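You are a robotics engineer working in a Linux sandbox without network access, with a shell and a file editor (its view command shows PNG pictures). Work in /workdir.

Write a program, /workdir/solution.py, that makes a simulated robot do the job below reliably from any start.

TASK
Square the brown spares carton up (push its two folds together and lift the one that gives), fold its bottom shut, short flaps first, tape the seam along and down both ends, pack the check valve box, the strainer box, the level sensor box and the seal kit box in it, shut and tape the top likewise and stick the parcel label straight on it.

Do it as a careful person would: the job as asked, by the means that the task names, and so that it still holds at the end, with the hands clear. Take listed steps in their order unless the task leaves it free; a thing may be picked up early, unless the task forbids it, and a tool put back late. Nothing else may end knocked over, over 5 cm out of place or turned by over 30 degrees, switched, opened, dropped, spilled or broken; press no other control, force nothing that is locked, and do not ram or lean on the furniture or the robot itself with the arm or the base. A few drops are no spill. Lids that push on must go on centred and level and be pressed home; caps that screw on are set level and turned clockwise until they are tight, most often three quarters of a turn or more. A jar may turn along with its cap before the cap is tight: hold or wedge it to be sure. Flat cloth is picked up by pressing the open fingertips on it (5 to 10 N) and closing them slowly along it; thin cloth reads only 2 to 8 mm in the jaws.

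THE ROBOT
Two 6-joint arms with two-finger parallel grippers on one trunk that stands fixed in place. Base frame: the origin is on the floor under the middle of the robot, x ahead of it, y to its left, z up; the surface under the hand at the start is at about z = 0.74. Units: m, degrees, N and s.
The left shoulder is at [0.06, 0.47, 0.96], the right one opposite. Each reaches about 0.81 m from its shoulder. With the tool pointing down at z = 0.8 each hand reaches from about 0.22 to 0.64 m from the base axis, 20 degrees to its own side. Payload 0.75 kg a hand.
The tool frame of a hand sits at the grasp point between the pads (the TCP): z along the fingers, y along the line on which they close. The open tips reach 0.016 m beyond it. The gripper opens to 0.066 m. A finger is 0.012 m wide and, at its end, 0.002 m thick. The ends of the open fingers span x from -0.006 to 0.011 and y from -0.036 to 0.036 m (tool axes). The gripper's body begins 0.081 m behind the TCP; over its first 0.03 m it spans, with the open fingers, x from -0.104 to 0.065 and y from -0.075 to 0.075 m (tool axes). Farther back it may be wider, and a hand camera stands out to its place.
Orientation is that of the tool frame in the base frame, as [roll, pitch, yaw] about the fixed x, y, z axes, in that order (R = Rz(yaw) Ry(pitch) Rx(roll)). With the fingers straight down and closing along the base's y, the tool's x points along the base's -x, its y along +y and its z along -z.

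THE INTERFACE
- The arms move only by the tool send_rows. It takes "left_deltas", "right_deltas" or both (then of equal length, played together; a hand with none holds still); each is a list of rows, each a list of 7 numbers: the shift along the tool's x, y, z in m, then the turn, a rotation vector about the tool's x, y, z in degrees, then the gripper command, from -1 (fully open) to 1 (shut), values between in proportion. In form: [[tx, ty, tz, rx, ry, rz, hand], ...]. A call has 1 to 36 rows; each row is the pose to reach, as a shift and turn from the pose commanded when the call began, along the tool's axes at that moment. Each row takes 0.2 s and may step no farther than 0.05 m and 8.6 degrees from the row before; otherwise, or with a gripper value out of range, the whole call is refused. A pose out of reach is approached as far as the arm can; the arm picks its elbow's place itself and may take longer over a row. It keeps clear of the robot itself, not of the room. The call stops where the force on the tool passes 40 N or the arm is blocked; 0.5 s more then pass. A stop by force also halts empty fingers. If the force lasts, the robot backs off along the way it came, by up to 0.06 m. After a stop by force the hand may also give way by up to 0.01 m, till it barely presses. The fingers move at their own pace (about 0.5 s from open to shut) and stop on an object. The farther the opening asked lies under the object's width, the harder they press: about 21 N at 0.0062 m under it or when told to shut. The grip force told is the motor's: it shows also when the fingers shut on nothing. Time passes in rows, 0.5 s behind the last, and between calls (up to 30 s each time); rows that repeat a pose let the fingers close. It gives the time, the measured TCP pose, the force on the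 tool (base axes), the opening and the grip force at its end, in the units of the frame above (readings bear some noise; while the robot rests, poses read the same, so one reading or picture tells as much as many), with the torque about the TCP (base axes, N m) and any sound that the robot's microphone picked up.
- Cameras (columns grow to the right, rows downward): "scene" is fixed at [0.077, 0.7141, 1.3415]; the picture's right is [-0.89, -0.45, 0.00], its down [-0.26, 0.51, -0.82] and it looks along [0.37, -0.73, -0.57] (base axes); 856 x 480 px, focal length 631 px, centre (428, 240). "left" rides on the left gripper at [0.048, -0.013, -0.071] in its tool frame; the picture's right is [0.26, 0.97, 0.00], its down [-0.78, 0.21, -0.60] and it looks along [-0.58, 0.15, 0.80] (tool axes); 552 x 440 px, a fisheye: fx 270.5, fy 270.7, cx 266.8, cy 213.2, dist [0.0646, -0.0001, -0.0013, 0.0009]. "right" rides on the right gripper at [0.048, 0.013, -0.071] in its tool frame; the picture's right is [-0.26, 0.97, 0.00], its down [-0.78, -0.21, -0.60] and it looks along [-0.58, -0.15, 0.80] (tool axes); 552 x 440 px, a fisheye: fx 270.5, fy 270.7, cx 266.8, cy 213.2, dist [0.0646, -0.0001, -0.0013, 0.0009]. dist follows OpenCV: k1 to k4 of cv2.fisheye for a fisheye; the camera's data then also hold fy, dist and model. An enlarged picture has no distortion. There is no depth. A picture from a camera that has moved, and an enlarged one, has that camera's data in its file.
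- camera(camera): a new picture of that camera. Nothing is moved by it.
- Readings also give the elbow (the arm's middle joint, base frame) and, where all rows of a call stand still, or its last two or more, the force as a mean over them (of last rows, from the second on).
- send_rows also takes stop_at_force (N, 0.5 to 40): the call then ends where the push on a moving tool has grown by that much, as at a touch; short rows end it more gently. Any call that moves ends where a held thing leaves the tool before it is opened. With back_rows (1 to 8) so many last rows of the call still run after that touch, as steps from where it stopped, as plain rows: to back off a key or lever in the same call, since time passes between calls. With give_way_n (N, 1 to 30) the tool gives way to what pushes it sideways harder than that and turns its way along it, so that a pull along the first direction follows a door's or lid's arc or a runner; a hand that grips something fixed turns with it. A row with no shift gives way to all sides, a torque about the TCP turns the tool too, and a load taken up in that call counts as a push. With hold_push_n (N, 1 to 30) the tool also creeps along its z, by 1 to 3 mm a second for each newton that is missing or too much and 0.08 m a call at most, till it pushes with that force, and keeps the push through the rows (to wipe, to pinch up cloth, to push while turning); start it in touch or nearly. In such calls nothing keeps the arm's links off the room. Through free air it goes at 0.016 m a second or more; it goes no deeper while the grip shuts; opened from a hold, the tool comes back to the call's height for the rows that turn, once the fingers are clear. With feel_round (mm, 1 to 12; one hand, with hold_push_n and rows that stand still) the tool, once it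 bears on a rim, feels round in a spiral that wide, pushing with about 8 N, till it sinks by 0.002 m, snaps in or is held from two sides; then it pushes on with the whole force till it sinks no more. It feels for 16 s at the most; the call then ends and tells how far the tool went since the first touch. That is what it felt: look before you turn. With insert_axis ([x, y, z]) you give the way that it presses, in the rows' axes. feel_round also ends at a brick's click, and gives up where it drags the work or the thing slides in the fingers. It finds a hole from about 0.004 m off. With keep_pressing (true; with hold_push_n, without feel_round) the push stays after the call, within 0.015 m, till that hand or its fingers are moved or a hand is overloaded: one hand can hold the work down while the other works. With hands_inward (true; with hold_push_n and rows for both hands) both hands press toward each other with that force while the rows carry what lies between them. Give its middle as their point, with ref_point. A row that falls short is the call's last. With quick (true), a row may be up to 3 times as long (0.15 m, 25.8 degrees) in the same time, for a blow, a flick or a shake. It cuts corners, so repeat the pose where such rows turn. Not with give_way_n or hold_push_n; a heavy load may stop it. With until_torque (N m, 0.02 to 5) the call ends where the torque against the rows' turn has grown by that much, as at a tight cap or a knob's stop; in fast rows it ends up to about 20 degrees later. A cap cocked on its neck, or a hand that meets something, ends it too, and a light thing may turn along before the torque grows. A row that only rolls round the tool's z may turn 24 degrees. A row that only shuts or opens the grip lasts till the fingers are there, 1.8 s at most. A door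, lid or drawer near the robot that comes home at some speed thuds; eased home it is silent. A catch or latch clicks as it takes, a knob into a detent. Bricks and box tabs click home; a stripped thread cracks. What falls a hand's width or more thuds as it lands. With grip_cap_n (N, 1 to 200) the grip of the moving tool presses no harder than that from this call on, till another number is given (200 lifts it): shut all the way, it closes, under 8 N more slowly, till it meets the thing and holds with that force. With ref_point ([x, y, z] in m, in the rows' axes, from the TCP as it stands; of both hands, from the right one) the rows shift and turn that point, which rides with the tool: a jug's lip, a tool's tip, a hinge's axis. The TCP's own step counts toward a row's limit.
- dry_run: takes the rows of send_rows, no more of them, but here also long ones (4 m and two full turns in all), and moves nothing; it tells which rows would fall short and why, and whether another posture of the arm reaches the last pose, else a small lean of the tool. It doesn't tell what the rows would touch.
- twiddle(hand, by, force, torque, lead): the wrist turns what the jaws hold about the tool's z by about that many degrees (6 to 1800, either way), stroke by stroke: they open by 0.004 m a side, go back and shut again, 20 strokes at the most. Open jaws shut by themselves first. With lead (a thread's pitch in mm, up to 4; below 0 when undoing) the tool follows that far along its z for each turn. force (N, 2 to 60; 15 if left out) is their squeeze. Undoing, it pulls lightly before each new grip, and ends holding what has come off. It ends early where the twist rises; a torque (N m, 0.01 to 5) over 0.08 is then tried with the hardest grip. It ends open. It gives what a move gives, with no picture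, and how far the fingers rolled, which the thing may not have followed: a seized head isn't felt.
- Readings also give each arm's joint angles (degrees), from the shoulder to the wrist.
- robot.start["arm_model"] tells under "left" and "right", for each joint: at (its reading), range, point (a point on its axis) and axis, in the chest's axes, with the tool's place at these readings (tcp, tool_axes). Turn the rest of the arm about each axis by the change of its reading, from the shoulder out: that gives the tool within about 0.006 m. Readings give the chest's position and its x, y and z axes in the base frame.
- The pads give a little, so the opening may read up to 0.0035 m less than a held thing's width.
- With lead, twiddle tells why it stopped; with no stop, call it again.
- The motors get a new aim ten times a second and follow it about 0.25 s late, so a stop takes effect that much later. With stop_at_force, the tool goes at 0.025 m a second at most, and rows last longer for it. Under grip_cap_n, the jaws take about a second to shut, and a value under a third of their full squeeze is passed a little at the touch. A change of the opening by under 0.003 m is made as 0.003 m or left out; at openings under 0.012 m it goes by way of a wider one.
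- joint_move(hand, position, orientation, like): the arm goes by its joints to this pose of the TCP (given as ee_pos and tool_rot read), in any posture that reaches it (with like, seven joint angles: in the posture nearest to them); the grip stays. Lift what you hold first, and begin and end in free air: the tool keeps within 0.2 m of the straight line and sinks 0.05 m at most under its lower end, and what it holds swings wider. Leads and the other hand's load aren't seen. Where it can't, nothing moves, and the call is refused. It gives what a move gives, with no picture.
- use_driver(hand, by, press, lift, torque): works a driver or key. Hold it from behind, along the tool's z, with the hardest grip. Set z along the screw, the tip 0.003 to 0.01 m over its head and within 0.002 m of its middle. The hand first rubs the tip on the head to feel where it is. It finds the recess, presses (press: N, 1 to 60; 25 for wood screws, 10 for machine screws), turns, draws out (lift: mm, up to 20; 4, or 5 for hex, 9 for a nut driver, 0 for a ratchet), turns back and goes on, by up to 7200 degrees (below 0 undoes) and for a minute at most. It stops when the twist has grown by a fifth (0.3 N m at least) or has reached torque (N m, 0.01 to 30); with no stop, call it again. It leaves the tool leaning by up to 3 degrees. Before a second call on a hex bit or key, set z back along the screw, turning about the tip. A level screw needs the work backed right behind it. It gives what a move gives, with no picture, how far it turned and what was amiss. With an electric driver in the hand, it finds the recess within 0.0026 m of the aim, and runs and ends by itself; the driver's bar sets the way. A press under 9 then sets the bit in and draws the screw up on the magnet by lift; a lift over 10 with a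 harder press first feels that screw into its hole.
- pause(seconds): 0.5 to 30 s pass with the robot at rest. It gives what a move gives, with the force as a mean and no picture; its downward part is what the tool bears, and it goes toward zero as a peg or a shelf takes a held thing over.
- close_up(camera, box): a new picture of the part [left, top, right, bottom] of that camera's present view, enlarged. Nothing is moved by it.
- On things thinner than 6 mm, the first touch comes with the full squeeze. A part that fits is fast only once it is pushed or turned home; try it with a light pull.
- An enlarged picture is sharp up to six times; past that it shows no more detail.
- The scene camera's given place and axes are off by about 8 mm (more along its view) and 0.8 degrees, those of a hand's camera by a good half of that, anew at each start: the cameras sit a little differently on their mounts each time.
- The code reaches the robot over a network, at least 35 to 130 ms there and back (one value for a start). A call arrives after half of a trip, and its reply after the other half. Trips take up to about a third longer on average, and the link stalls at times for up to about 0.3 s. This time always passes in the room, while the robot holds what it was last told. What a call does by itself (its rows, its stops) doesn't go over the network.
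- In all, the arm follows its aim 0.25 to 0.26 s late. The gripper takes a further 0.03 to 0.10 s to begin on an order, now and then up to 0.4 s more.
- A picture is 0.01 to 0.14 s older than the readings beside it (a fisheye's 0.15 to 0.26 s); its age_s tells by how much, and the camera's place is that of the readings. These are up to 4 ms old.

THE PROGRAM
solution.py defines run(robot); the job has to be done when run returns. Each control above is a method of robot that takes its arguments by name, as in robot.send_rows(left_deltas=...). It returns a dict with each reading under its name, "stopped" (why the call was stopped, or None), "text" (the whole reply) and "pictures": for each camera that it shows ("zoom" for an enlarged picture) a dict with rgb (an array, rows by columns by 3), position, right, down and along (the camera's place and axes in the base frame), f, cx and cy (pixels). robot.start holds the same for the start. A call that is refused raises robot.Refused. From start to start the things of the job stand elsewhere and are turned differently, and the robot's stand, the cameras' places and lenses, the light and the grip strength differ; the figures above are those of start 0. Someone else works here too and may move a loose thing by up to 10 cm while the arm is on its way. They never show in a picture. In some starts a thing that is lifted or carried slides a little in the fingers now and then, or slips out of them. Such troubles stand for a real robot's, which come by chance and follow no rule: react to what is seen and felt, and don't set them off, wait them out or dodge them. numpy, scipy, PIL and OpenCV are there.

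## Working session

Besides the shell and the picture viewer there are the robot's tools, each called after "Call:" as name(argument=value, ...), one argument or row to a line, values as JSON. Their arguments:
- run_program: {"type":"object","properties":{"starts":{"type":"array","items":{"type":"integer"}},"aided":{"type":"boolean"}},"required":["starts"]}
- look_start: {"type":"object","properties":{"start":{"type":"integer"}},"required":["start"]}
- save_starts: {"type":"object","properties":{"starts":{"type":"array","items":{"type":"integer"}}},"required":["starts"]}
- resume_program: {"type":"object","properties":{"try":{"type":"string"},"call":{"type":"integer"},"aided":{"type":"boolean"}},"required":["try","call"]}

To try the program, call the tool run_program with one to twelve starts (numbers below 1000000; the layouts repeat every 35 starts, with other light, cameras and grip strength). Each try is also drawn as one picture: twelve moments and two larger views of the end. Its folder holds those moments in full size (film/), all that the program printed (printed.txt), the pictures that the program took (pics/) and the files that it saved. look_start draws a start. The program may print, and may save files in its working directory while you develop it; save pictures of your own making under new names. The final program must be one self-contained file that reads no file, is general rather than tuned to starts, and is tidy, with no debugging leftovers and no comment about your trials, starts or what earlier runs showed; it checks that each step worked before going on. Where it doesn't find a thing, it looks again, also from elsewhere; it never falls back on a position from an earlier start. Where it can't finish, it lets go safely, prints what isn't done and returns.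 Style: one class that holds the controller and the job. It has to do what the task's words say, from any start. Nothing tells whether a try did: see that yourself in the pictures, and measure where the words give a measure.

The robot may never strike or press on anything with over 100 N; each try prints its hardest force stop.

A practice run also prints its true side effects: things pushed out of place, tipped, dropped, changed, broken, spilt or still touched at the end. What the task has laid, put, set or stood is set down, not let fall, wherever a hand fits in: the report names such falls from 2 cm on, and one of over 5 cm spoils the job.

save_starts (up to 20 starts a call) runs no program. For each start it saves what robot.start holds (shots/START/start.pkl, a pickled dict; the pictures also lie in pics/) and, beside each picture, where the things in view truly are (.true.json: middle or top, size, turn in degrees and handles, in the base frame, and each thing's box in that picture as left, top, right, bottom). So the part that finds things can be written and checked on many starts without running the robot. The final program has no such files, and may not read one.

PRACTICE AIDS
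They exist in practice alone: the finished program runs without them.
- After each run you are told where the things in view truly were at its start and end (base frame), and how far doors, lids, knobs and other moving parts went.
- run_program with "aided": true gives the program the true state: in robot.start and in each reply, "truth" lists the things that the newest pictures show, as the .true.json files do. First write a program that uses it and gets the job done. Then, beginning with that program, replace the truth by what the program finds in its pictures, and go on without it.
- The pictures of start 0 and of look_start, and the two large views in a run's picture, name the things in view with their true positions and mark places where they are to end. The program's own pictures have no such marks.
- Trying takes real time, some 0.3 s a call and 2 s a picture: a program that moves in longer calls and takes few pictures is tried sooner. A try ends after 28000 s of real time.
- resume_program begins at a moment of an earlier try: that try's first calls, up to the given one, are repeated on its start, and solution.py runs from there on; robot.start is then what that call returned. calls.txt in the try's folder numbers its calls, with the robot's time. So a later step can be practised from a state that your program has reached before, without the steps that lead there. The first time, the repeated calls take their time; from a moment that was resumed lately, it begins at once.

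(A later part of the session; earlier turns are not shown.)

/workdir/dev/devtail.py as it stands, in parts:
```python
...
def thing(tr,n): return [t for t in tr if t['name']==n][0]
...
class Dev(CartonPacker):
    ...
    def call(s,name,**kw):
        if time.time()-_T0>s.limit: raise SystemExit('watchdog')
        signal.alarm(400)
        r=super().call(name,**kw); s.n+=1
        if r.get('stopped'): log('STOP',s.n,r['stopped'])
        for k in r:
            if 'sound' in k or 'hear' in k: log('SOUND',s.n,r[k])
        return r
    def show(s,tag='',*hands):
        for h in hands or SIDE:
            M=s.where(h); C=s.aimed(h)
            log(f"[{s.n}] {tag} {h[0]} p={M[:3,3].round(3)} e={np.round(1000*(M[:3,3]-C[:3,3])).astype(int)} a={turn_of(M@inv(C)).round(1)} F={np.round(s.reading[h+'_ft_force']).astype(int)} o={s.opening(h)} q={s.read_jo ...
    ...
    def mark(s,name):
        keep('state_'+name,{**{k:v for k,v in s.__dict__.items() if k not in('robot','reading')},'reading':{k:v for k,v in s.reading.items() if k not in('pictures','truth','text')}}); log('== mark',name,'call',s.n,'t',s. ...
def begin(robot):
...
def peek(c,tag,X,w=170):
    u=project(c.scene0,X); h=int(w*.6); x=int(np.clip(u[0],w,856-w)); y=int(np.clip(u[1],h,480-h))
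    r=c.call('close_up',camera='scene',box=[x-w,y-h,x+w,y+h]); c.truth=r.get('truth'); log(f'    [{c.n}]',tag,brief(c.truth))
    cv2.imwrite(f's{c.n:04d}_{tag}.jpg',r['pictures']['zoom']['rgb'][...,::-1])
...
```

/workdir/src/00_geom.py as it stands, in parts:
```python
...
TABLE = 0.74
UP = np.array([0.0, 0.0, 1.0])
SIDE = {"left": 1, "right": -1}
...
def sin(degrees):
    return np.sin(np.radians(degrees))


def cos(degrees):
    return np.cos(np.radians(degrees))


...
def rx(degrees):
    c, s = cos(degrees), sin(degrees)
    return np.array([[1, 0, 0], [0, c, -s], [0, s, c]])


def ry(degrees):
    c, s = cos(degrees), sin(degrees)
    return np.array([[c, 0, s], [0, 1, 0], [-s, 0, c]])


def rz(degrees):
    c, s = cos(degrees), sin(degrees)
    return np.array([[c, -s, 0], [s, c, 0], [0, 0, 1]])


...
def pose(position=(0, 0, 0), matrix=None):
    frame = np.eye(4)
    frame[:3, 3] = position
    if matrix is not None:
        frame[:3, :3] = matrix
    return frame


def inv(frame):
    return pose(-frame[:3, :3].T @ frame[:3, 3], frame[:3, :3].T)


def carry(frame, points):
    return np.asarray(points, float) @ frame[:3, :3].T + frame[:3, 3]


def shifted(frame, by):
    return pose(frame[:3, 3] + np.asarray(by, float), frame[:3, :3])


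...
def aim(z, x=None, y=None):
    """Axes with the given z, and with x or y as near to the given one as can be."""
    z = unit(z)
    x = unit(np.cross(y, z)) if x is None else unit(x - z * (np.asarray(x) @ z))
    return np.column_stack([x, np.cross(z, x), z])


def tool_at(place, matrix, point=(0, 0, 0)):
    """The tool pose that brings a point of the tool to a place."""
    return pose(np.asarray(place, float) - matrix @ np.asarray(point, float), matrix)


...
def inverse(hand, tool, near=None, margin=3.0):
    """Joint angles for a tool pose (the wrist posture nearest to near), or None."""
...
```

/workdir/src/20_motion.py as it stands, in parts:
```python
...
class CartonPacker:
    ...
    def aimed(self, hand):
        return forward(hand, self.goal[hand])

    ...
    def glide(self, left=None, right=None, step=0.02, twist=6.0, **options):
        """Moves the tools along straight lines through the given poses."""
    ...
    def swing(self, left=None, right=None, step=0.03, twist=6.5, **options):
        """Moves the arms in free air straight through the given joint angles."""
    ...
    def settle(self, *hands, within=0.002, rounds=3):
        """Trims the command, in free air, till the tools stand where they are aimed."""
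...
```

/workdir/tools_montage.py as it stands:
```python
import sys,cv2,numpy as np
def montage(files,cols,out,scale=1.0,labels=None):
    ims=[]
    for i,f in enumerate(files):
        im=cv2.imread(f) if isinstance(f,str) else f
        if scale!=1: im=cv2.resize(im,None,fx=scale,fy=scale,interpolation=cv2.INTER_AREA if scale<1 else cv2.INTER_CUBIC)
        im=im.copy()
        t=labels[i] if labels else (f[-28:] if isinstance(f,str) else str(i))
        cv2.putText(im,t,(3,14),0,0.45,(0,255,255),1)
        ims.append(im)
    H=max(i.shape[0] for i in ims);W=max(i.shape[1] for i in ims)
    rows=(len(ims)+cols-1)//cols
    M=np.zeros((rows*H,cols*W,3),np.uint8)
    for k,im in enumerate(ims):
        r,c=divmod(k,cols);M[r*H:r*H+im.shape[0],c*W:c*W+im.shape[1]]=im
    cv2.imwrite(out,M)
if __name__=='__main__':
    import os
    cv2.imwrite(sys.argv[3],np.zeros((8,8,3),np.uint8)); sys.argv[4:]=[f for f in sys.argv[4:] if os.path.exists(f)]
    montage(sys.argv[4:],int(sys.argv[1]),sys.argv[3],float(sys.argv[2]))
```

View /workdir/tmp/m.png

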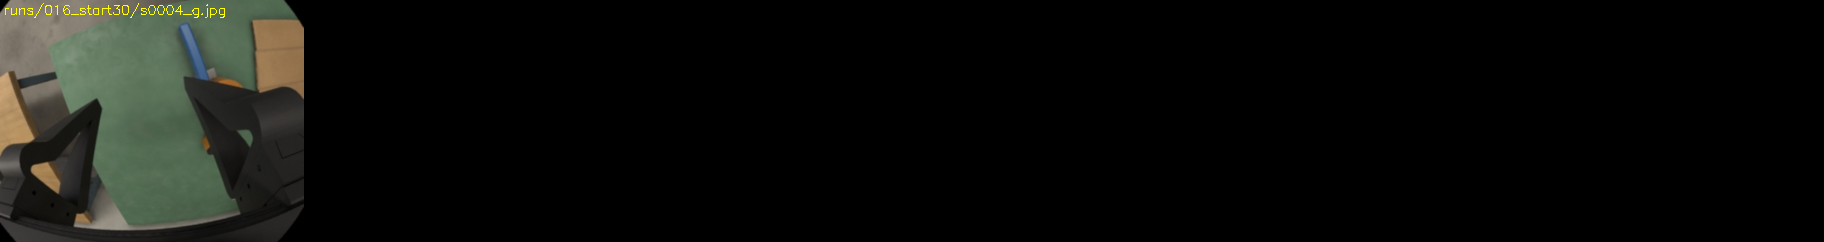

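```bash
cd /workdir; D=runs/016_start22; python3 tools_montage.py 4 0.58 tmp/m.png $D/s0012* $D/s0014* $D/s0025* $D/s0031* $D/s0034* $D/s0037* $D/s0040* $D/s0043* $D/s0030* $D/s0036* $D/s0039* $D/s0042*
```

```text
Traceback (most recent call last):
  File "/workdir/tools_montage.py", line 20, in <module>
    montage(sys.argv[4:],int(sys.argv[1]),sys.argv[3],float(sys.argv[2]))
    ~~~~~~~^^^^^^^^^^^^^^^^^^^^^^^^^^^^^^^^^^^^^^^^^^^^^^^^^^^^^^^^^^^^^^
  File "/workdir/tools_montage.py", line 6, in montage
    if scale!=1: im=cv2.resize(im,None,fx=scale,fy=scale,interpolation=cv2.INTER_AREA if scale<1 else cv2.INTER_CUBIC)
                    ~~~~~~~~~~^^^^^^^^^^^^^^^^^^^^^^^^^^^^^^^^^^^^^^^^^^^^^^^^^^^^^^^^^^^^^^^^^^^^^^^^^^^^^^^^^^^^^^^^
cv2.error: OpenCV(4.12.0) /io/opencv/modules/imgproc/src/resize.cpp:4208: error: (-215:Assertion failed) !ssize.empty() in function 'resize'
```

View /workdir/tmp/m.png

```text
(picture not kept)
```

```bash
cd /workdir; cat > mt <<'E'
#!/bin/bash
# mt RUN cols scale n1 n2 ...   montage of the numbered snapshots (all if none) -> tmp/m.png
D=runs/$1; c=$2; s=$3; shift 3; F=""
if [ $# -eq 0 ]; then F=$(ls $D/s*.jpg); else for n in "$@"; do F="$F $(ls $D/s$(printf %04d $n)_*.jpg)"; done; fi
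python3 tools_montage.py $c $s tmp/m.png $F
E
chmod +x mt; ./mt 016_start22 4 0.55 12 14 25 31 34 37 40 43 30 36 39 42
```

```text
(no output)
```

View /workdir/tmp/m.png

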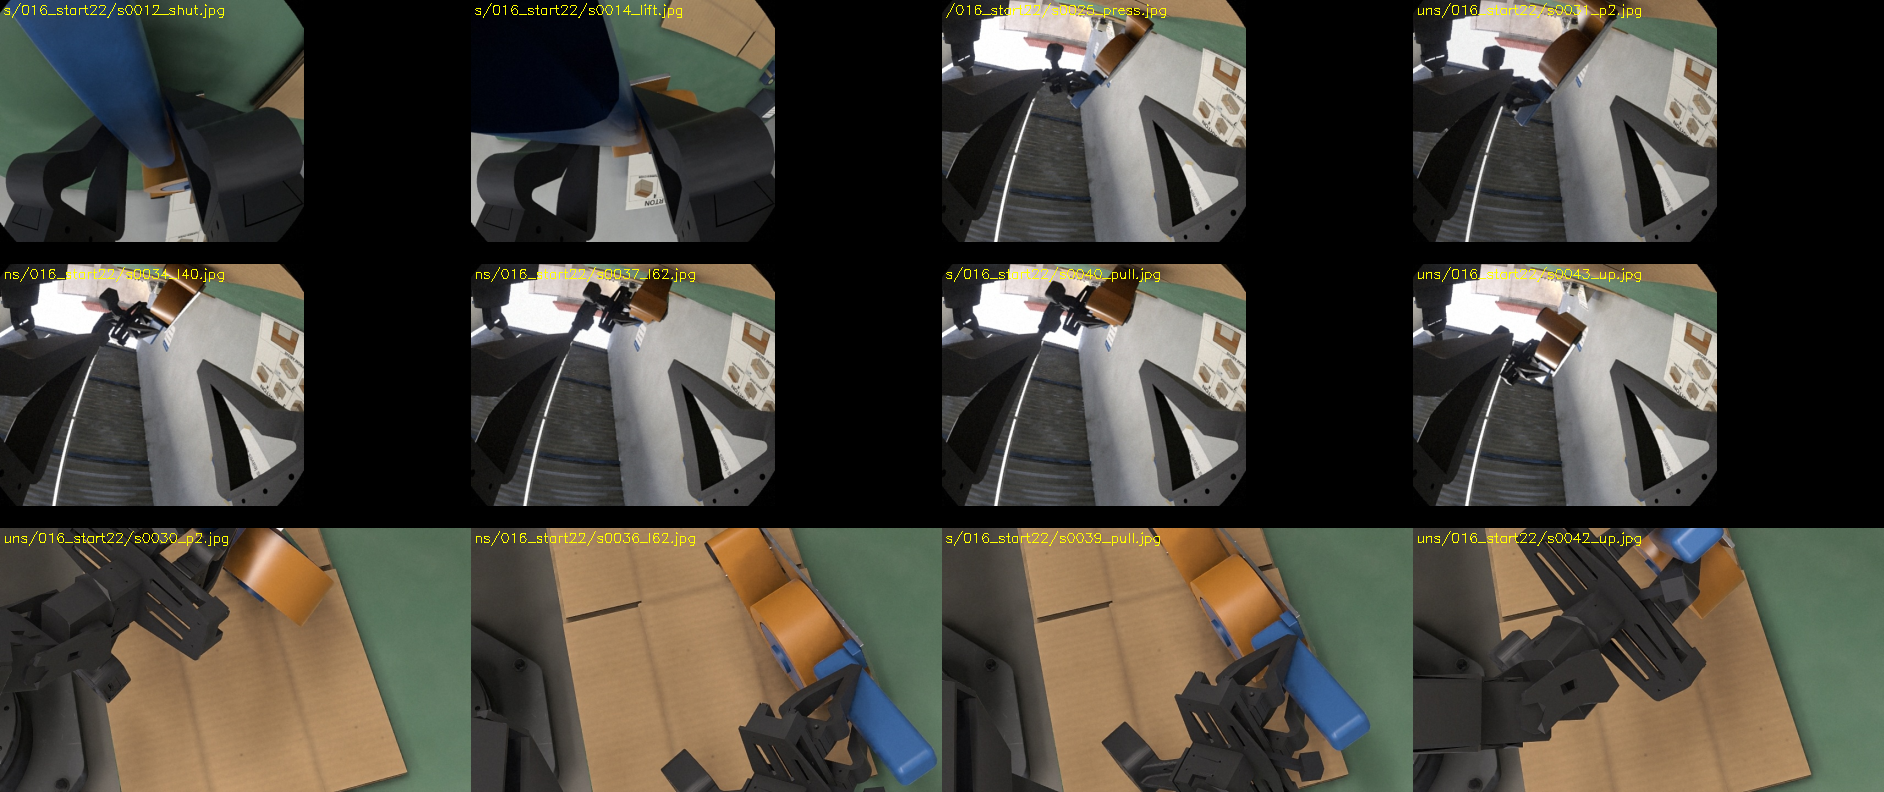

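```bash
cd /workdir
cat > dev/x4.py <<'E'
def square(c):
    t=thing(c.truth0,'brown spares carton'); C=pose((*t['centre'][:2],TABLE),rz(t['yaw'])); ex,ey=C[:3,0],C[:3,1]; mid=carry(C,(.0,0,.08))
    def chisel(hand,x,z,a,y=0):
        s=SIDE[hand]; R=aim(s*ex*sin(a)-UP*cos(a),-ey)
        return tool_at(carry(C,(x,y,z)),R,(0,np.sign(R[2,1])*.002*(a<80),.016))
    L=lambda x,z,a=42: chisel('left',x,z,a); R=lambda x,z,a=40: chisel('right',x,z,a)
    arc=lambda a,r=.143: R(.11+r*cos(a),.0035+r*sin(a),40+max(0,a-30)*.5)
    c.swing(inverse('left',L(-.135,.12)),inverse('right',R(.285,.12)),grips={'left':1,'right':1})
    c.glide(L(-.13,.02),R(.28,.02),rest=1); c.settle('left','right')
    c.glide(L(-.122,.0025),R(.272,.0105),step=.006,rest=1); c.settle('left','right',within=.001); c.show('down')
    c.glide(L(-.107,.0025),R(.25,.0105),step=.004,rest=1); c.show('touch')
    c.glide(right=[arc(a,.138) for a in range(4,21,2)],rest=1); c.show('lift'); peek(c,'lift',mid)
    c.glide(right=[arc(a) for a in range(22,61,4)]+[arc(a,.146) for a in range(62,91,4)],rest=1); peek(c,'90',mid,250)
    c.glide(right=[arc(a,.149+max(0,50-a)*.0007) for a in range(85,19,-5)],rest=1); peek(c,'rest',mid,250)
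    t=thing(c.truth,'brown spares carton'); C=pose((*t['centre'][:2],TABLE),rz(t['yaw'])); ex,ey=C[:3,0],C[:3,1]
    wall=lambda a,r=.125: R(.11+r*cos(a)+.003*sin(a),.0035+r*sin(a)-.003*cos(a),min(90,55+max(0,a-32)*.62))
    c.glide(right=[R(.27,.045,52),wall(20)]+[wall(a) for a in range(25,91,5)],rest=1); c.show('again'); peek(c,'again',mid,250)
    c.glide(left=[L(-.122,.012),L(-.122,.107,55),L(-.114,.107,55)],rest=1); peek(c,'guard',mid,250)
    c.glide(right=R(.113,.107,90),step=.004,grips={'right':-1},rest=2); peek(c,'open',mid,250)
    c.glide(L(-.107,.107,55),R(.106,.107,90),step=.003,rest=1); c.show('squeeze'); peek(c,'squeeze',mid,250)
    c.C=C; c.mark('held')
def turn_up(c):
    C=c.C; ex,ey=C[:3,0],C[:3,1]; mid=carry(C,(.0,0,.14))
    A=pose(carry(C,(0,0,.107)),C[:3,:3]); l0=c.aimed('left'); r0=inv(A)@c.aimed('right')
    def both(dy,z,roll,pitch=0,skew=0):
        B=shifted(A,ey*dy+UP*(z-.107)); tip=pose((.106,0,0))
        return shifted(l0,B[:3,3]-A[:3,3]),B@tip@pose(matrix=ry(-pitch)@rx(-roll))@inv(tip)@r0
    def go(*W,**k): c.glide([w[0] for w in W],[w[1] for w in W],**k)
    go(both(0,.19,0),step=.01,rest=1); c.show('up'); peek(c,'up',mid,250)
    go(both(0.02,.19,45),both(0.03,.19,90),twist=5,rest=1); c.show('rolled'); peek(c,'rolled',mid,250)
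    c.mark('air')
    go(both(0.03,.15,90,25),both(0.03,.12,90,25),step=.008,twist=4,rest=1); c.show('set'); peek(c,'set',mid,250)
    c.mark('set')
    c.glide(shifted(c.aimed('left'),-ex*.06),shifted(c.aimed('right'),ex*.06),step=.006,rest=1); peek(c,'free',mid,250)
    c.call('pause',seconds=10); peek(c,'free',mid,250)
    c.mark('free')
def run(robot):
    c=begin(robot); square(c); turn_up(c)
E
./mk dev/x4.py; timeout 200 python3 dev/mock.py 14
```

```text
14 ok t=58
```

Call:
run_program(
  starts=[14],
  aided=true,
)

```text
start 14: the program ran to its end; ended at 59 s after 33 calls; force stops 0; side effects: none; picture: runs/017_start14/film.png
truly, at the start (base frame, m): brown spares carton middle [0.417, -0.181, 0.742], turned -88.0 degrees; check valve box middle [0.47, 0.027, 0.757], turned -165.0 degrees; brown spares carton inside top [0.375, -0.183, 0.818], turned -88.0 degrees; strainer box middle [0.405, 0.126, 0.76], turned 55.0 degrees; level sensor box middle [0.302, 0.059, 0.755], turned 96.0 degrees; seal kit box middle [0.488, 0.253, 0.754], turned 151.0 degrees; parcel label middle [0.577, 0.062, 0.815], turned -93.0 degrees; brown spares carton left bottom flap middle [0.333, -0.149, 0.748], turned to 0.0 degrees (shut 90.0, open 0.0); brown spares carton left wall middle [0.415, -0.146, 0.748], turned to 2.0 degrees (shut 90.0, open 0.0); brown spares carton front bottom flap middle [0.33, -0.185, 0.742], turned to 0.0 degrees (shut 90.0, open 0.0); brown spares carton left top flap middle [0.498, -0.143, 0.748], turned to 0.0 degrees (shut 90.0, open 0.0); brown spares carton front top flap middle [0.503, -0.178, 0.742], turned to 0.0 degrees (shut 90.0, open 0.0); brown spares carton back bottom flap middle [0.336,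 -0.334, 0.751], turned to 0.0 degrees (shut 90.0, open 0.0); brown spares carton back wall middle [0.422, -0.331, 0.751], turned to 178.0 degrees (shut 90.0, open 0.0); brown spares carton back top flap middle [0.508, -0.328, 0.751], turned to 0.0 degrees (shut 90.0, open 0.0); label feeder middle [0.603, 0.061, 0.777], turned -93.0 degrees
truly, at the end (base frame, m): brown spares carton middle [0.47, -0.097, 0.864], turned -114.0 degrees; check valve box middle [0.47, 0.027, 0.757], turned -165.0 degrees; brown spares carton inside top [0.54, -0.128, 0.906], turned -114.0 degrees; strainer box middle [0.405, 0.126, 0.76], turned 55.0 degrees; level sensor box middle [0.302, 0.059, 0.755], turned 96.0 degrees; seal kit box middle [0.488, 0.253, 0.754], turned 151.0 degrees; parcel label middle [0.577, 0.062, 0.815], turned -93.0 degrees; brown spares carton right wall middle [0.47, -0.259, 0.864], turned to 61.2 degrees (shut 90.0, open 0.0); brown spares carton right bottom flap middle [0.471, -0.258, 0.946], turned to 1.5 degrees (shut 90.0, open 0.0); brown spares carton front bottom flap middle [0.47, -0.097, 0.95], turned to 0.4 degrees (shut 90.0, open 0.0); brown spares carton right top flap middle [0.47, -0.259, 0.782], turned to -0.0 degrees (shut 90.0, open 0.0); brown spares carton front top flap middle [0.47, -0.097, 0.778], turned to 0.5 degrees (shut 90.0, open 0.0); brown spares carton left wall middle [0.564, -0.056, 0.864], turned to 61.2 degrees (shut 90.0, open 0.0); brown spares carton left bottom flap middle [0.564, -0.056, 0.946], turned to -0.0 degrees (shut 90.0, open 0.0); brown spares carton left top flap middle [0.564, -0.056, 0.782], turned to -0.0 degrees (shut 90.0, open 0.0); brown spares carton back wall middle [0.564, -0.218, 0.864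], turned to 118.8 degrees (shut 90.0, open 0.0)
truly, parts that move: brown spares carton left bottom flap turns from 90 (shut) to 0 (open) degrees: 0 at the start, 0 to 0 on the way, -0 at the end; brown spares carton left wall turns from 90 (shut) to 0 (open) degrees: 2 at the start, 2 to 104.1 on the way, 61.2 at the end; brown spares carton front bottom flap turns from 90 (shut) to 0 (open) degrees: 0 at the start, 0 to 0.4 on the way, 0.4 at the end; brown spares carton left top flap turns from 90 (shut) to 0 (open) degrees: 0 at the start, 0 to 0 on the way, -0 at the end; brown spares carton front top flap turns from 90 (shut) to 0 (open) degrees: 0 at the start, 0 to 0.5 on the way, 0.5 at the end; brown spares carton back bottom flap turns from 90 (shut) to 0 (open) degrees: 0 at the start, 0 to 0 on the way, -0 at the end; brown spares carton back wall turns from 90 (shut) to 0 (open) degrees: 178 at the start, 75.9 to 178 on the way, 118.8 at the end; brown spares carton back top flap turns from 90 (shut) to 0 (open) degrees: 0 at the start, 0 to 0 on the way, 0 at the end
```

```bash
cd /workdir; R=$(basename $(./last)); echo $R; ./lg $R; ./mt $R 4 0.5
```

```text
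017_start14
[8] down l p=[ 0.413 -0.048  0.753] e=[ 1 -1  0] a=[-0.2 -0.1  0.2] F=[ 4 -3  4] o=0.0 q=[47 55 72 58 33  5]
[8] down r p=[ 0.426 -0.463  0.761] e=[-1  1 -1] a=[ 0.2  0.1 -0.1] F=[-7  3  3] o=0.0 q=[-19  37 110  46  61 -54]
[9] touch l p=[ 0.414 -0.058  0.752] e=[ 1  4 -1] a=[ 0.3 -0.1  0.4] F=[-12  16   7] o=0.0 q=[48 56 69 55 33 10]
[9] touch r p=[ 0.426 -0.447  0.761] e=[ 0 -4 -1] a=[ 0.1  0.5 -0. ] F=[12 -9 -4] o=0.0 q=[-16  36 111  47  60 -53]
[10] lift l p=[ 0.415 -0.057  0.752] e=[ 2  4 -2] a=[ 0.3 -0.1  0.5] F=[-11  18   8] o=0.0 q=[48 56 69 55 33 10]
[10] lift r p=[ 0.427 -0.443  0.802] e=[  1 -11   1] a=[-0.6 -0.5 -0.9] F=[ 11 -11  -8] o=0.0 q=[-16  29 113  46  62 -48]
    [11] lift C=[0.418, -0.177, 0.754] yaw -88.0 tilt 6 lw=2 
    [13] 90 C=[0.419, -0.179, 0.743] yaw -88.0 tilt 1 lw=88 rw=88
    [15] rest C=[0.418, -0.18, 0.742] yaw -88.0 tilt 0 lw=30 rw=30
[16] again l p=[ 0.414 -0.059  0.751] e=[ 1  2 -2] a=[ 0.2 -0.1  0.3] F=[-5  9  7] o=0.0 q=[48 57 68 55 33 10]
[16] again r p=[ 0.425 -0.311  0.872] e=[ 2 -2  4] a=[-0.  -0.1 -0.2] F=[-1 -2  6] o=0.0 q=[ -7  42 112  84  96 -66]
    [17] again C=[0.418, -0.181, 0.752] yaw -88.0 tilt 5 lw=84 rw=84
    [19] guard C=[0.417, -0.165, 0.8] yaw -89.0 tilt 19 lw=97 rw=97
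    [21] open C=[0.416, -0.168, 0.806] yaw -89.0 tilt 16 lw=96 rw=96
[22] squeeze l p=[ 0.414 -0.054  0.848] e=[ 0  5 -6] a=[0.6 0.5 0.3] F=[-11  13   4] o=0.0 q=[46 44 79 76 36 -8]
[22] squeeze r p=[ 0.424 -0.305  0.85 ] e=[ 2 -3  3] a=[ 0.5 -0.3  0. ] F=[-1 -3  3] o=0.0655 q=[ -6  46 111  84  95 -68]
    [23] squeeze C=[0.417, -0.172, 0.807] yaw -89.0 tilt 18 lw=102 rw=102
== mark held call 23 t 34.8 wall 35
[24] up l p=[ 0.415 -0.056  0.928] e=[ 1  3 -9] a=[0.9 0.3 0.2] F=[ 0  1 -8] o=0.0 q=[46 37 76 62 40  9]
[24] up r p=[ 0.423 -0.303  0.931] e=[ 1 -1  1] a=[ 0.1  0.  -0.2] F=[ 12  -3 -10] o=0.0655 q=[ -6  32 115  85  96 -58]
    [25] up C=[0.413, -0.174, 0.887] yaw -94.0 tilt 19 lw=104 rw=104
[26] rolled l p=[ 0.442 -0.057  0.934] e=[-1  0 -4] a=[ 0.3  0.4 -0. ] F=[-14  12   0] o=0.0 q=[43 41 68 59 44 12]
[26] rolled r p=[ 0.452 -0.301  0.932] e=[ 0 -1  2] a=[ 0.6 -0.4  0.2] F=[-7  0  4] o=0.0655 q=[ -5  35 108  86  96  35]
    [27] rolled C=[0.468, -0.099, 0.864] yaw -115.0 tilt 90 lw=61 rbf=2 rw=61
== mark air call 27 t 41.9 wall 43
[28] set l p=[ 0.445 -0.057  0.867] e=[1 1 0] a=[0.1 0.3 0.3] F=[ 4 -2  4] o=0.0 q=[43 47 71 68 40  0]
[28] set r p=[ 0.454 -0.3    0.869] e=[ 1 -1  2] a=[0.2 0.1 0.1] F=[-2 -1  5] o=0.0655 q=[ -2  32 108  72  76  41]
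    [29] set C=[0.47, -0.097, 0.864] yaw -114.0 tilt 90 lw=61 rbf=2 rw=61
== mark set call 29 t 45.0 wall 46
    [31] free C=[0.47, -0.097, 0.864] yaw -114.0 tilt 90 lw=61 rbf=2 rw=61
    [33] free C=[0.47, -0.097, 0.864] yaw -114.0 tilt 90 lw=61 rbf=2 rw=61
== mark free call 33 t 58.5 wall 54
```

View /workdir/tmp/m.png

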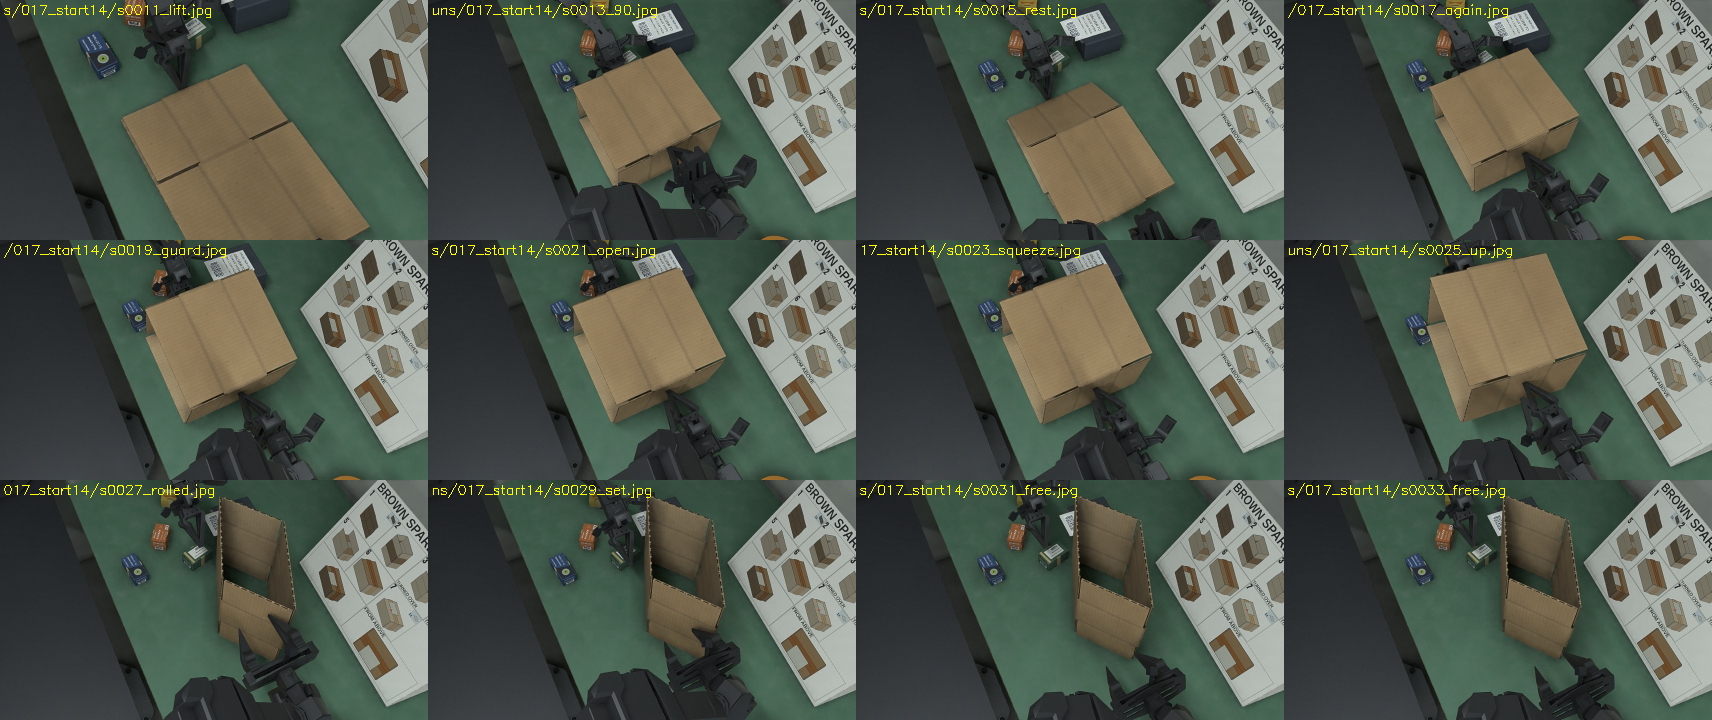

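```bash
cd /workdir
python3 - <<'E'
s=open('/workdir/dev/x4.py').read()
a=s.index("    c.glide(right=[arc(a,.149+max"); b=s.index("    c.glide(L(-.107,.107,55),R(.106")
s=s[:a]+'''    c.glide(left=[L(-.135,.004),L(-.135,.18,42),L(-.085,.175,42)],step=.015,rest=1); peek(c,'over',mid,250)
    top=lambda a,p: L(-.085+.15*cos(a),.0065+.15*sin(a)-p,42)
    c.glide(left=top(90,.007),step=.005,rest=1); c.show('press')
    c.glide(right=shifted(c.aimed('right'),ex*.12+UP*.02),rest=1); peek(c,'held',mid,250)
    c.mark('top')
    press=lambda a: .007*np.clip((135-a)/30,0,1)
    for most in (120,135,145):
        A=np.arange(90,most+1,5); c.glide(left=[top(a,press(a)) for a in A],step=.01,rest=2); c.show(most,'left'); peek(c,f'o{most}',mid,250)
        c.glide(left=[top(a,press(a)) for a in A[::-1]],step=.01,rest=1); peek(c,f'b{most}',mid,250)
    c.glide(left=top(90,-.03),step=.005,rest=2); peek(c,'rest',mid,250)
    c.call('pause',seconds=10); peek(c,'rest',mid,250)
    c.mark('rest')
    t=thing(c.truth,'brown spares carton'); C=pose((*t['centre'][:2],TABLE),rz(t['yaw'])); ex,ey=C[:3,0],C[:3,1]
    c.glide([L(-.15,.19,50),L(-.14,.107,55)],R(.14,.107,90),grips={'right':-1},rest=1); c.settle('left','right')
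    c.glide(L(-.116,.107,55),R(.116,.107,90),step=.005,rest=1); peek(c,'near',mid,250)
'''+s[b:]
open('/workdir/dev/x4.py','w').write(s)
E
./mk dev/x4.py; timeout 200 python3 dev/mock.py 14
```

```text
14 ok t=100
```

Call:
run_program(
  starts=[14],
  aided=true,
)

```text
start 14: the program ran to its end; ended at 103 s after 52 calls; force stops 0; side effects: none; picture: runs/018_start14/film.png
truly, at the start (base frame, m): brown spares carton middle [0.417, -0.181, 0.742], turned -88.0 degrees; check valve box middle [0.47, 0.027, 0.757], turned -165.0 degrees; brown spares carton inside top [0.375, -0.183, 0.818], turned -88.0 degrees; strainer box middle [0.405, 0.126, 0.76], turned 55.0 degrees; level sensor box middle [0.302, 0.059, 0.755], turned 96.0 degrees; seal kit box middle [0.488, 0.253, 0.754], turned 151.0 degrees; parcel label middle [0.577, 0.062, 0.815], turned -93.0 degrees; brown spares carton left bottom flap middle [0.333, -0.149, 0.748], turned to 0.0 degrees (shut 90.0, open 0.0); brown spares carton left wall middle [0.415, -0.146, 0.748], turned to 2.0 degrees (shut 90.0, open 0.0); brown spares carton front bottom flap middle [0.33, -0.185, 0.742], turned to 0.0 degrees (shut 90.0, open 0.0); brown spares carton left top flap middle [0.498, -0.143, 0.748], turned to 0.0 degrees (shut 90.0, open 0.0); brown spares carton front top flap middle [0.503, -0.178, 0.742], turned to 0.0 degrees (shut 90.0, open 0.0); brown spares carton back bottom flap middle [0.336, -0.334, 0.751], turned to 0.0 degrees (shut 90.0, open 0.0); brown spares carton back wall middle [0.422, -0.331, 0.751], turned to 178.0 degrees (shut 90.0, open 0.0); brown spares carton back top flap middle [0.508, -0.328, 0.751], turned to 0.0 degrees (shut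 90.0, open 0.0); label feeder middle [0.603, 0.061, 0.777], turned -93.0 degrees
truly, at the end (base frame, m): brown spares carton middle [0.419, -0.156, 0.742], turned -91.0 degrees; check valve box middle [0.47, 0.027, 0.757], turned -165.0 degrees; brown spares carton inside top [0.377, -0.155, 0.818], turned -91.0 degrees; strainer box middle [0.405, 0.126, 0.76], turned 55.0 degrees; level sensor box middle [0.302, 0.059, 0.755], turned 96.0 degrees; seal kit box middle [0.488, 0.253, 0.754], turned 151.0 degrees; parcel label middle [0.577, 0.062, 0.815], turned -93.0 degrees; brown spares carton left wall middle [0.42, -0.095, 0.8], turned to 47.4 degrees (shut 90.0, open 0.0); brown spares carton left top flap middle [0.503, -0.097, 0.8], turned to 1.3 degrees (shut 90.0, open 0.0); brown spares carton right wall middle [0.417, -0.318, 0.798], turned to 47.4 degrees (shut 90.0, open 0.0); brown spares carton right top flap middle [0.499, -0.319, 0.797], turned to -0.0 degrees (shut 90.0, open 0.0); brown spares carton left bottom flap middle [0.338, -0.094, 0.8], turned to 1.1 degrees (shut 90.0, open 0.0); brown spares carton back wall middle [0.418, -0.257, 0.856], turned to 132.6 degrees (shut 90.0, open 0.0); brown spares carton back top flap middle [0.504, -0.259, 0.856], turned to 0.1 degrees (shut 90.0, open 0.0); brown spares carton right bottom flap middle [0.334, -0.317, 0.797], turned to -0.0 degrees (shut 90.0, open 0.0); brown spares carton back bottom flap middle [0.331, -0.256, 0.856], turned to 0.1 degrees (shut 90.0, open 0.0)
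truly, parts that move: brown spares carton left bottom flap turns from 90 (shut) to 0 (open) degrees: 0 at the start, 0 to 1.1 on the way, 1.1 at the end; brown spares carton left wall turns from 90 (shut) to 0 (open) degrees: 2 at the start, 2 to 117.2 on the way, 47.4 at the end; brown spares carton front bottom flap turns from 90 (shut) to 0 (open) degrees: 0 at the start, 0 to 0.1 on the way, 0.1 at the end; brown spares carton left top flap turns from 90 (shut) to 0 (open) degrees: 0 at the start, 0 to 1.8 on the way, 1.3 at the end; brown spares carton front top flap turns from 90 (shut) to 0 (open) degrees: 0 at the start, 0 to 0.1 on the way, 0 at the end; brown spares carton back bottom flap turns from 90 (shut) to 0 (open) degrees: 0 at the start, 0 to 0.1 on the way, 0.1 at the end; brown spares carton back wall turns from 90 (shut) to 0 (open) degrees: 178 at the start, 62.8 to 178 on the way, 132.6 at the end; brown spares carton back top flap turns from 90 (shut) to 0 (open) degrees: 0 at the start, 0 to 0.1 on the way, 0.1 at the end
```

```bash
cd /workdir; R=$(basename $(./last)); echo $R; ./lg $R | tail -n +7; ./mt $R 6 0.37
```

```text
018_start14
    [11] lift C=[0.418, -0.176, 0.754] yaw -88.0 tilt 6 lw=2 
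    [13] 90 C=[0.418, -0.178, 0.743] yaw -88.0 tilt 1 lw=89 rw=89
    [15] over C=[0.418, -0.178, 0.742] yaw -88.0 tilt 0 lw=88 rw=88
[16] press l p=[ 0.414 -0.083  0.908] e=[1 1 8] a=[-0.5 -0.2  0.3] F=[ 1  0 10] o=0.0 q=[50 45 60 36 47 35]
[16] press r p=[ 0.425 -0.307  0.898] e=[ 4 -1  5] a=[ 0.8 -0.4 -1. ] F=[ 0 -4 10] o=0.0 q=[ -5  26 116  76  80 -53]
    [18] held C=[0.418, -0.178, 0.742] yaw -88.0 tilt 0 lw=87 rw=87
== mark top call 18 t 29.1 wall 26
[19] 120 l p=[ 0.412 -0.009  0.892] e=[1 0 9] a=[-0.5 -0.3  0.1] F=[ 9 -9  3] o=0.0 q=[44 34 82 47 42 17]
    [20] o120 C=[0.418, -0.178, 0.742] yaw -88.0 tilt 0 lw=117 rw=117
    [22] b120 C=[0.418, -0.178, 0.742] yaw -88.0 tilt 0 lw=87 rw=87
[23] 135 l p=[0.409 0.025 0.858] e=[-1  3 -5] a=[0.4 0.5 0.1] F=[ 12 -10  -4] o=0.0 q=[42 34 90 54 39  7]
    [24] o135 C=[0.421, -0.185, 0.795] yaw -87.0 tilt 29 lw=113 rw=113
    [26] b135 C=[0.421, -0.2, 0.742] yaw -87.0 tilt 0 lw=96 rw=96
[27] 145 l p=[0.408 0.042 0.841] e=[-1  3 -2] a=[ 0.3 -0.   0.3] F=[ 0 -1  2] o=0.0 q=[40 34 94 59 37  0]
    [28] o145 C=[0.413, -0.167, 0.824] yaw -92.0 tilt 48 lbf=1 ltf=2 lw=102
    [30] b145 C=[0.418, -0.218, 0.742] yaw -90.0 tilt 0 lbf=1 ltf=1 lw=63 rw=63
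    [32] rest C=[0.418, -0.218, 0.742] yaw -90.0 tilt 0 lbf=1 ltf=1 lw=63 rw=63
    [34] rest C=[0.418, -0.218, 0.742] yaw -90.0 tilt 0 lbf=1 ltf=1 lw=63 rw=63
== mark rest call 34 t 70.4 wall 59
    [40] near C=[0.419, -0.184, 0.742] yaw -90.0 tilt 0 lbf=1 ltf=1 lw=62 rw=62
[41] squeeze l p=[ 0.42  -0.099  0.858] e=[ 2 -2  4] a=[-0.7 -0.3 -0.1] F=[-12  14   3] o=0.0 q=[48 51 64 68 39  2]
[41] squeeze r p=[ 0.418 -0.341  0.845] e=[ 0 -1 -2] a=[-0.   0.5  0.1] F=[ 6 -4 -6] o=0.0657 q=[-12  46 112  80  96 -69]
    [42] squeeze C=[0.42, -0.175, 0.742] yaw -90.0 tilt 0 lbf=1 ltf=1 lw=61 rw=61
== mark held call 42 t 79.6 wall 68
[43] up l p=[ 0.418 -0.099  0.934] e=[ 0 -2 -3] a=[-0.5  0.  -0.5] F=[ 0 -1 -8] o=0.0 q=[48 44 62 57 44 16]
[43] up r p=[ 0.417 -0.34   0.928] e=[-1  0 -2] a=[-0.3  0.4 -0.3] F=[ 11  -2 -10] o=0.0655 q=[-12  32 117  82  97 -59]
    [44] up C=[0.419, -0.156, 0.742] yaw -91.0 tilt 0 lbf=1 ltf=1 lw=63 rw=63
[45] rolled l p=[ 0.448 -0.098  0.941] e=[ 0 -1  4] a=[-0.7 -0.1 -0.4] F=[-16  16   0] o=0.0 q=[45 49 52 54 49 20]
[45] rolled r p=[ 0.447 -0.339  0.931] e=[-1  1  1] a=[ 0.2 -0.2  0.1] F=[-6  2  6] o=0.0655 q=[-11  34 110  83  98  34]
    [46] rolled C=[0.419, -0.156, 0.742] yaw -91.0 tilt 0 lbf=1 ltf=1 lw=62 rw=62
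== mark air call 46 t 86.8 wall 74
[47] set l p=[ 0.448 -0.099  0.874] e=[ 0 -2  6] a=[-0.5 -0.4 -0.9] F=[ 2 -2  4] o=0.0 q=[45 54 55 61 44 10]
[47] set r p=[ 0.448 -0.338  0.867] e=[0 0 1] a=[ 0.  -0.2  0.3] F=[ 3 -1  6] o=0.0655 q=[ -8  31 110  70  77  38]
    [48] set C=[0.419, -0.156, 0.742] yaw -91.0 tilt 0 lbf=1 ltf=1 lw=48 rw=48
== mark set call 48 t 89.8 wall 77
    [50] free C=[0.419, -0.156, 0.742] yaw -91.0 tilt 0 lbf=1 ltf=1 lw=47 rw=47
    [52] free C=[0.419, -0.156, 0.742] yaw -91.0 tilt 0 lbf=1 ltf=1 lw=47 rw=47
== mark free call 52 t 103.4 wall 85
```

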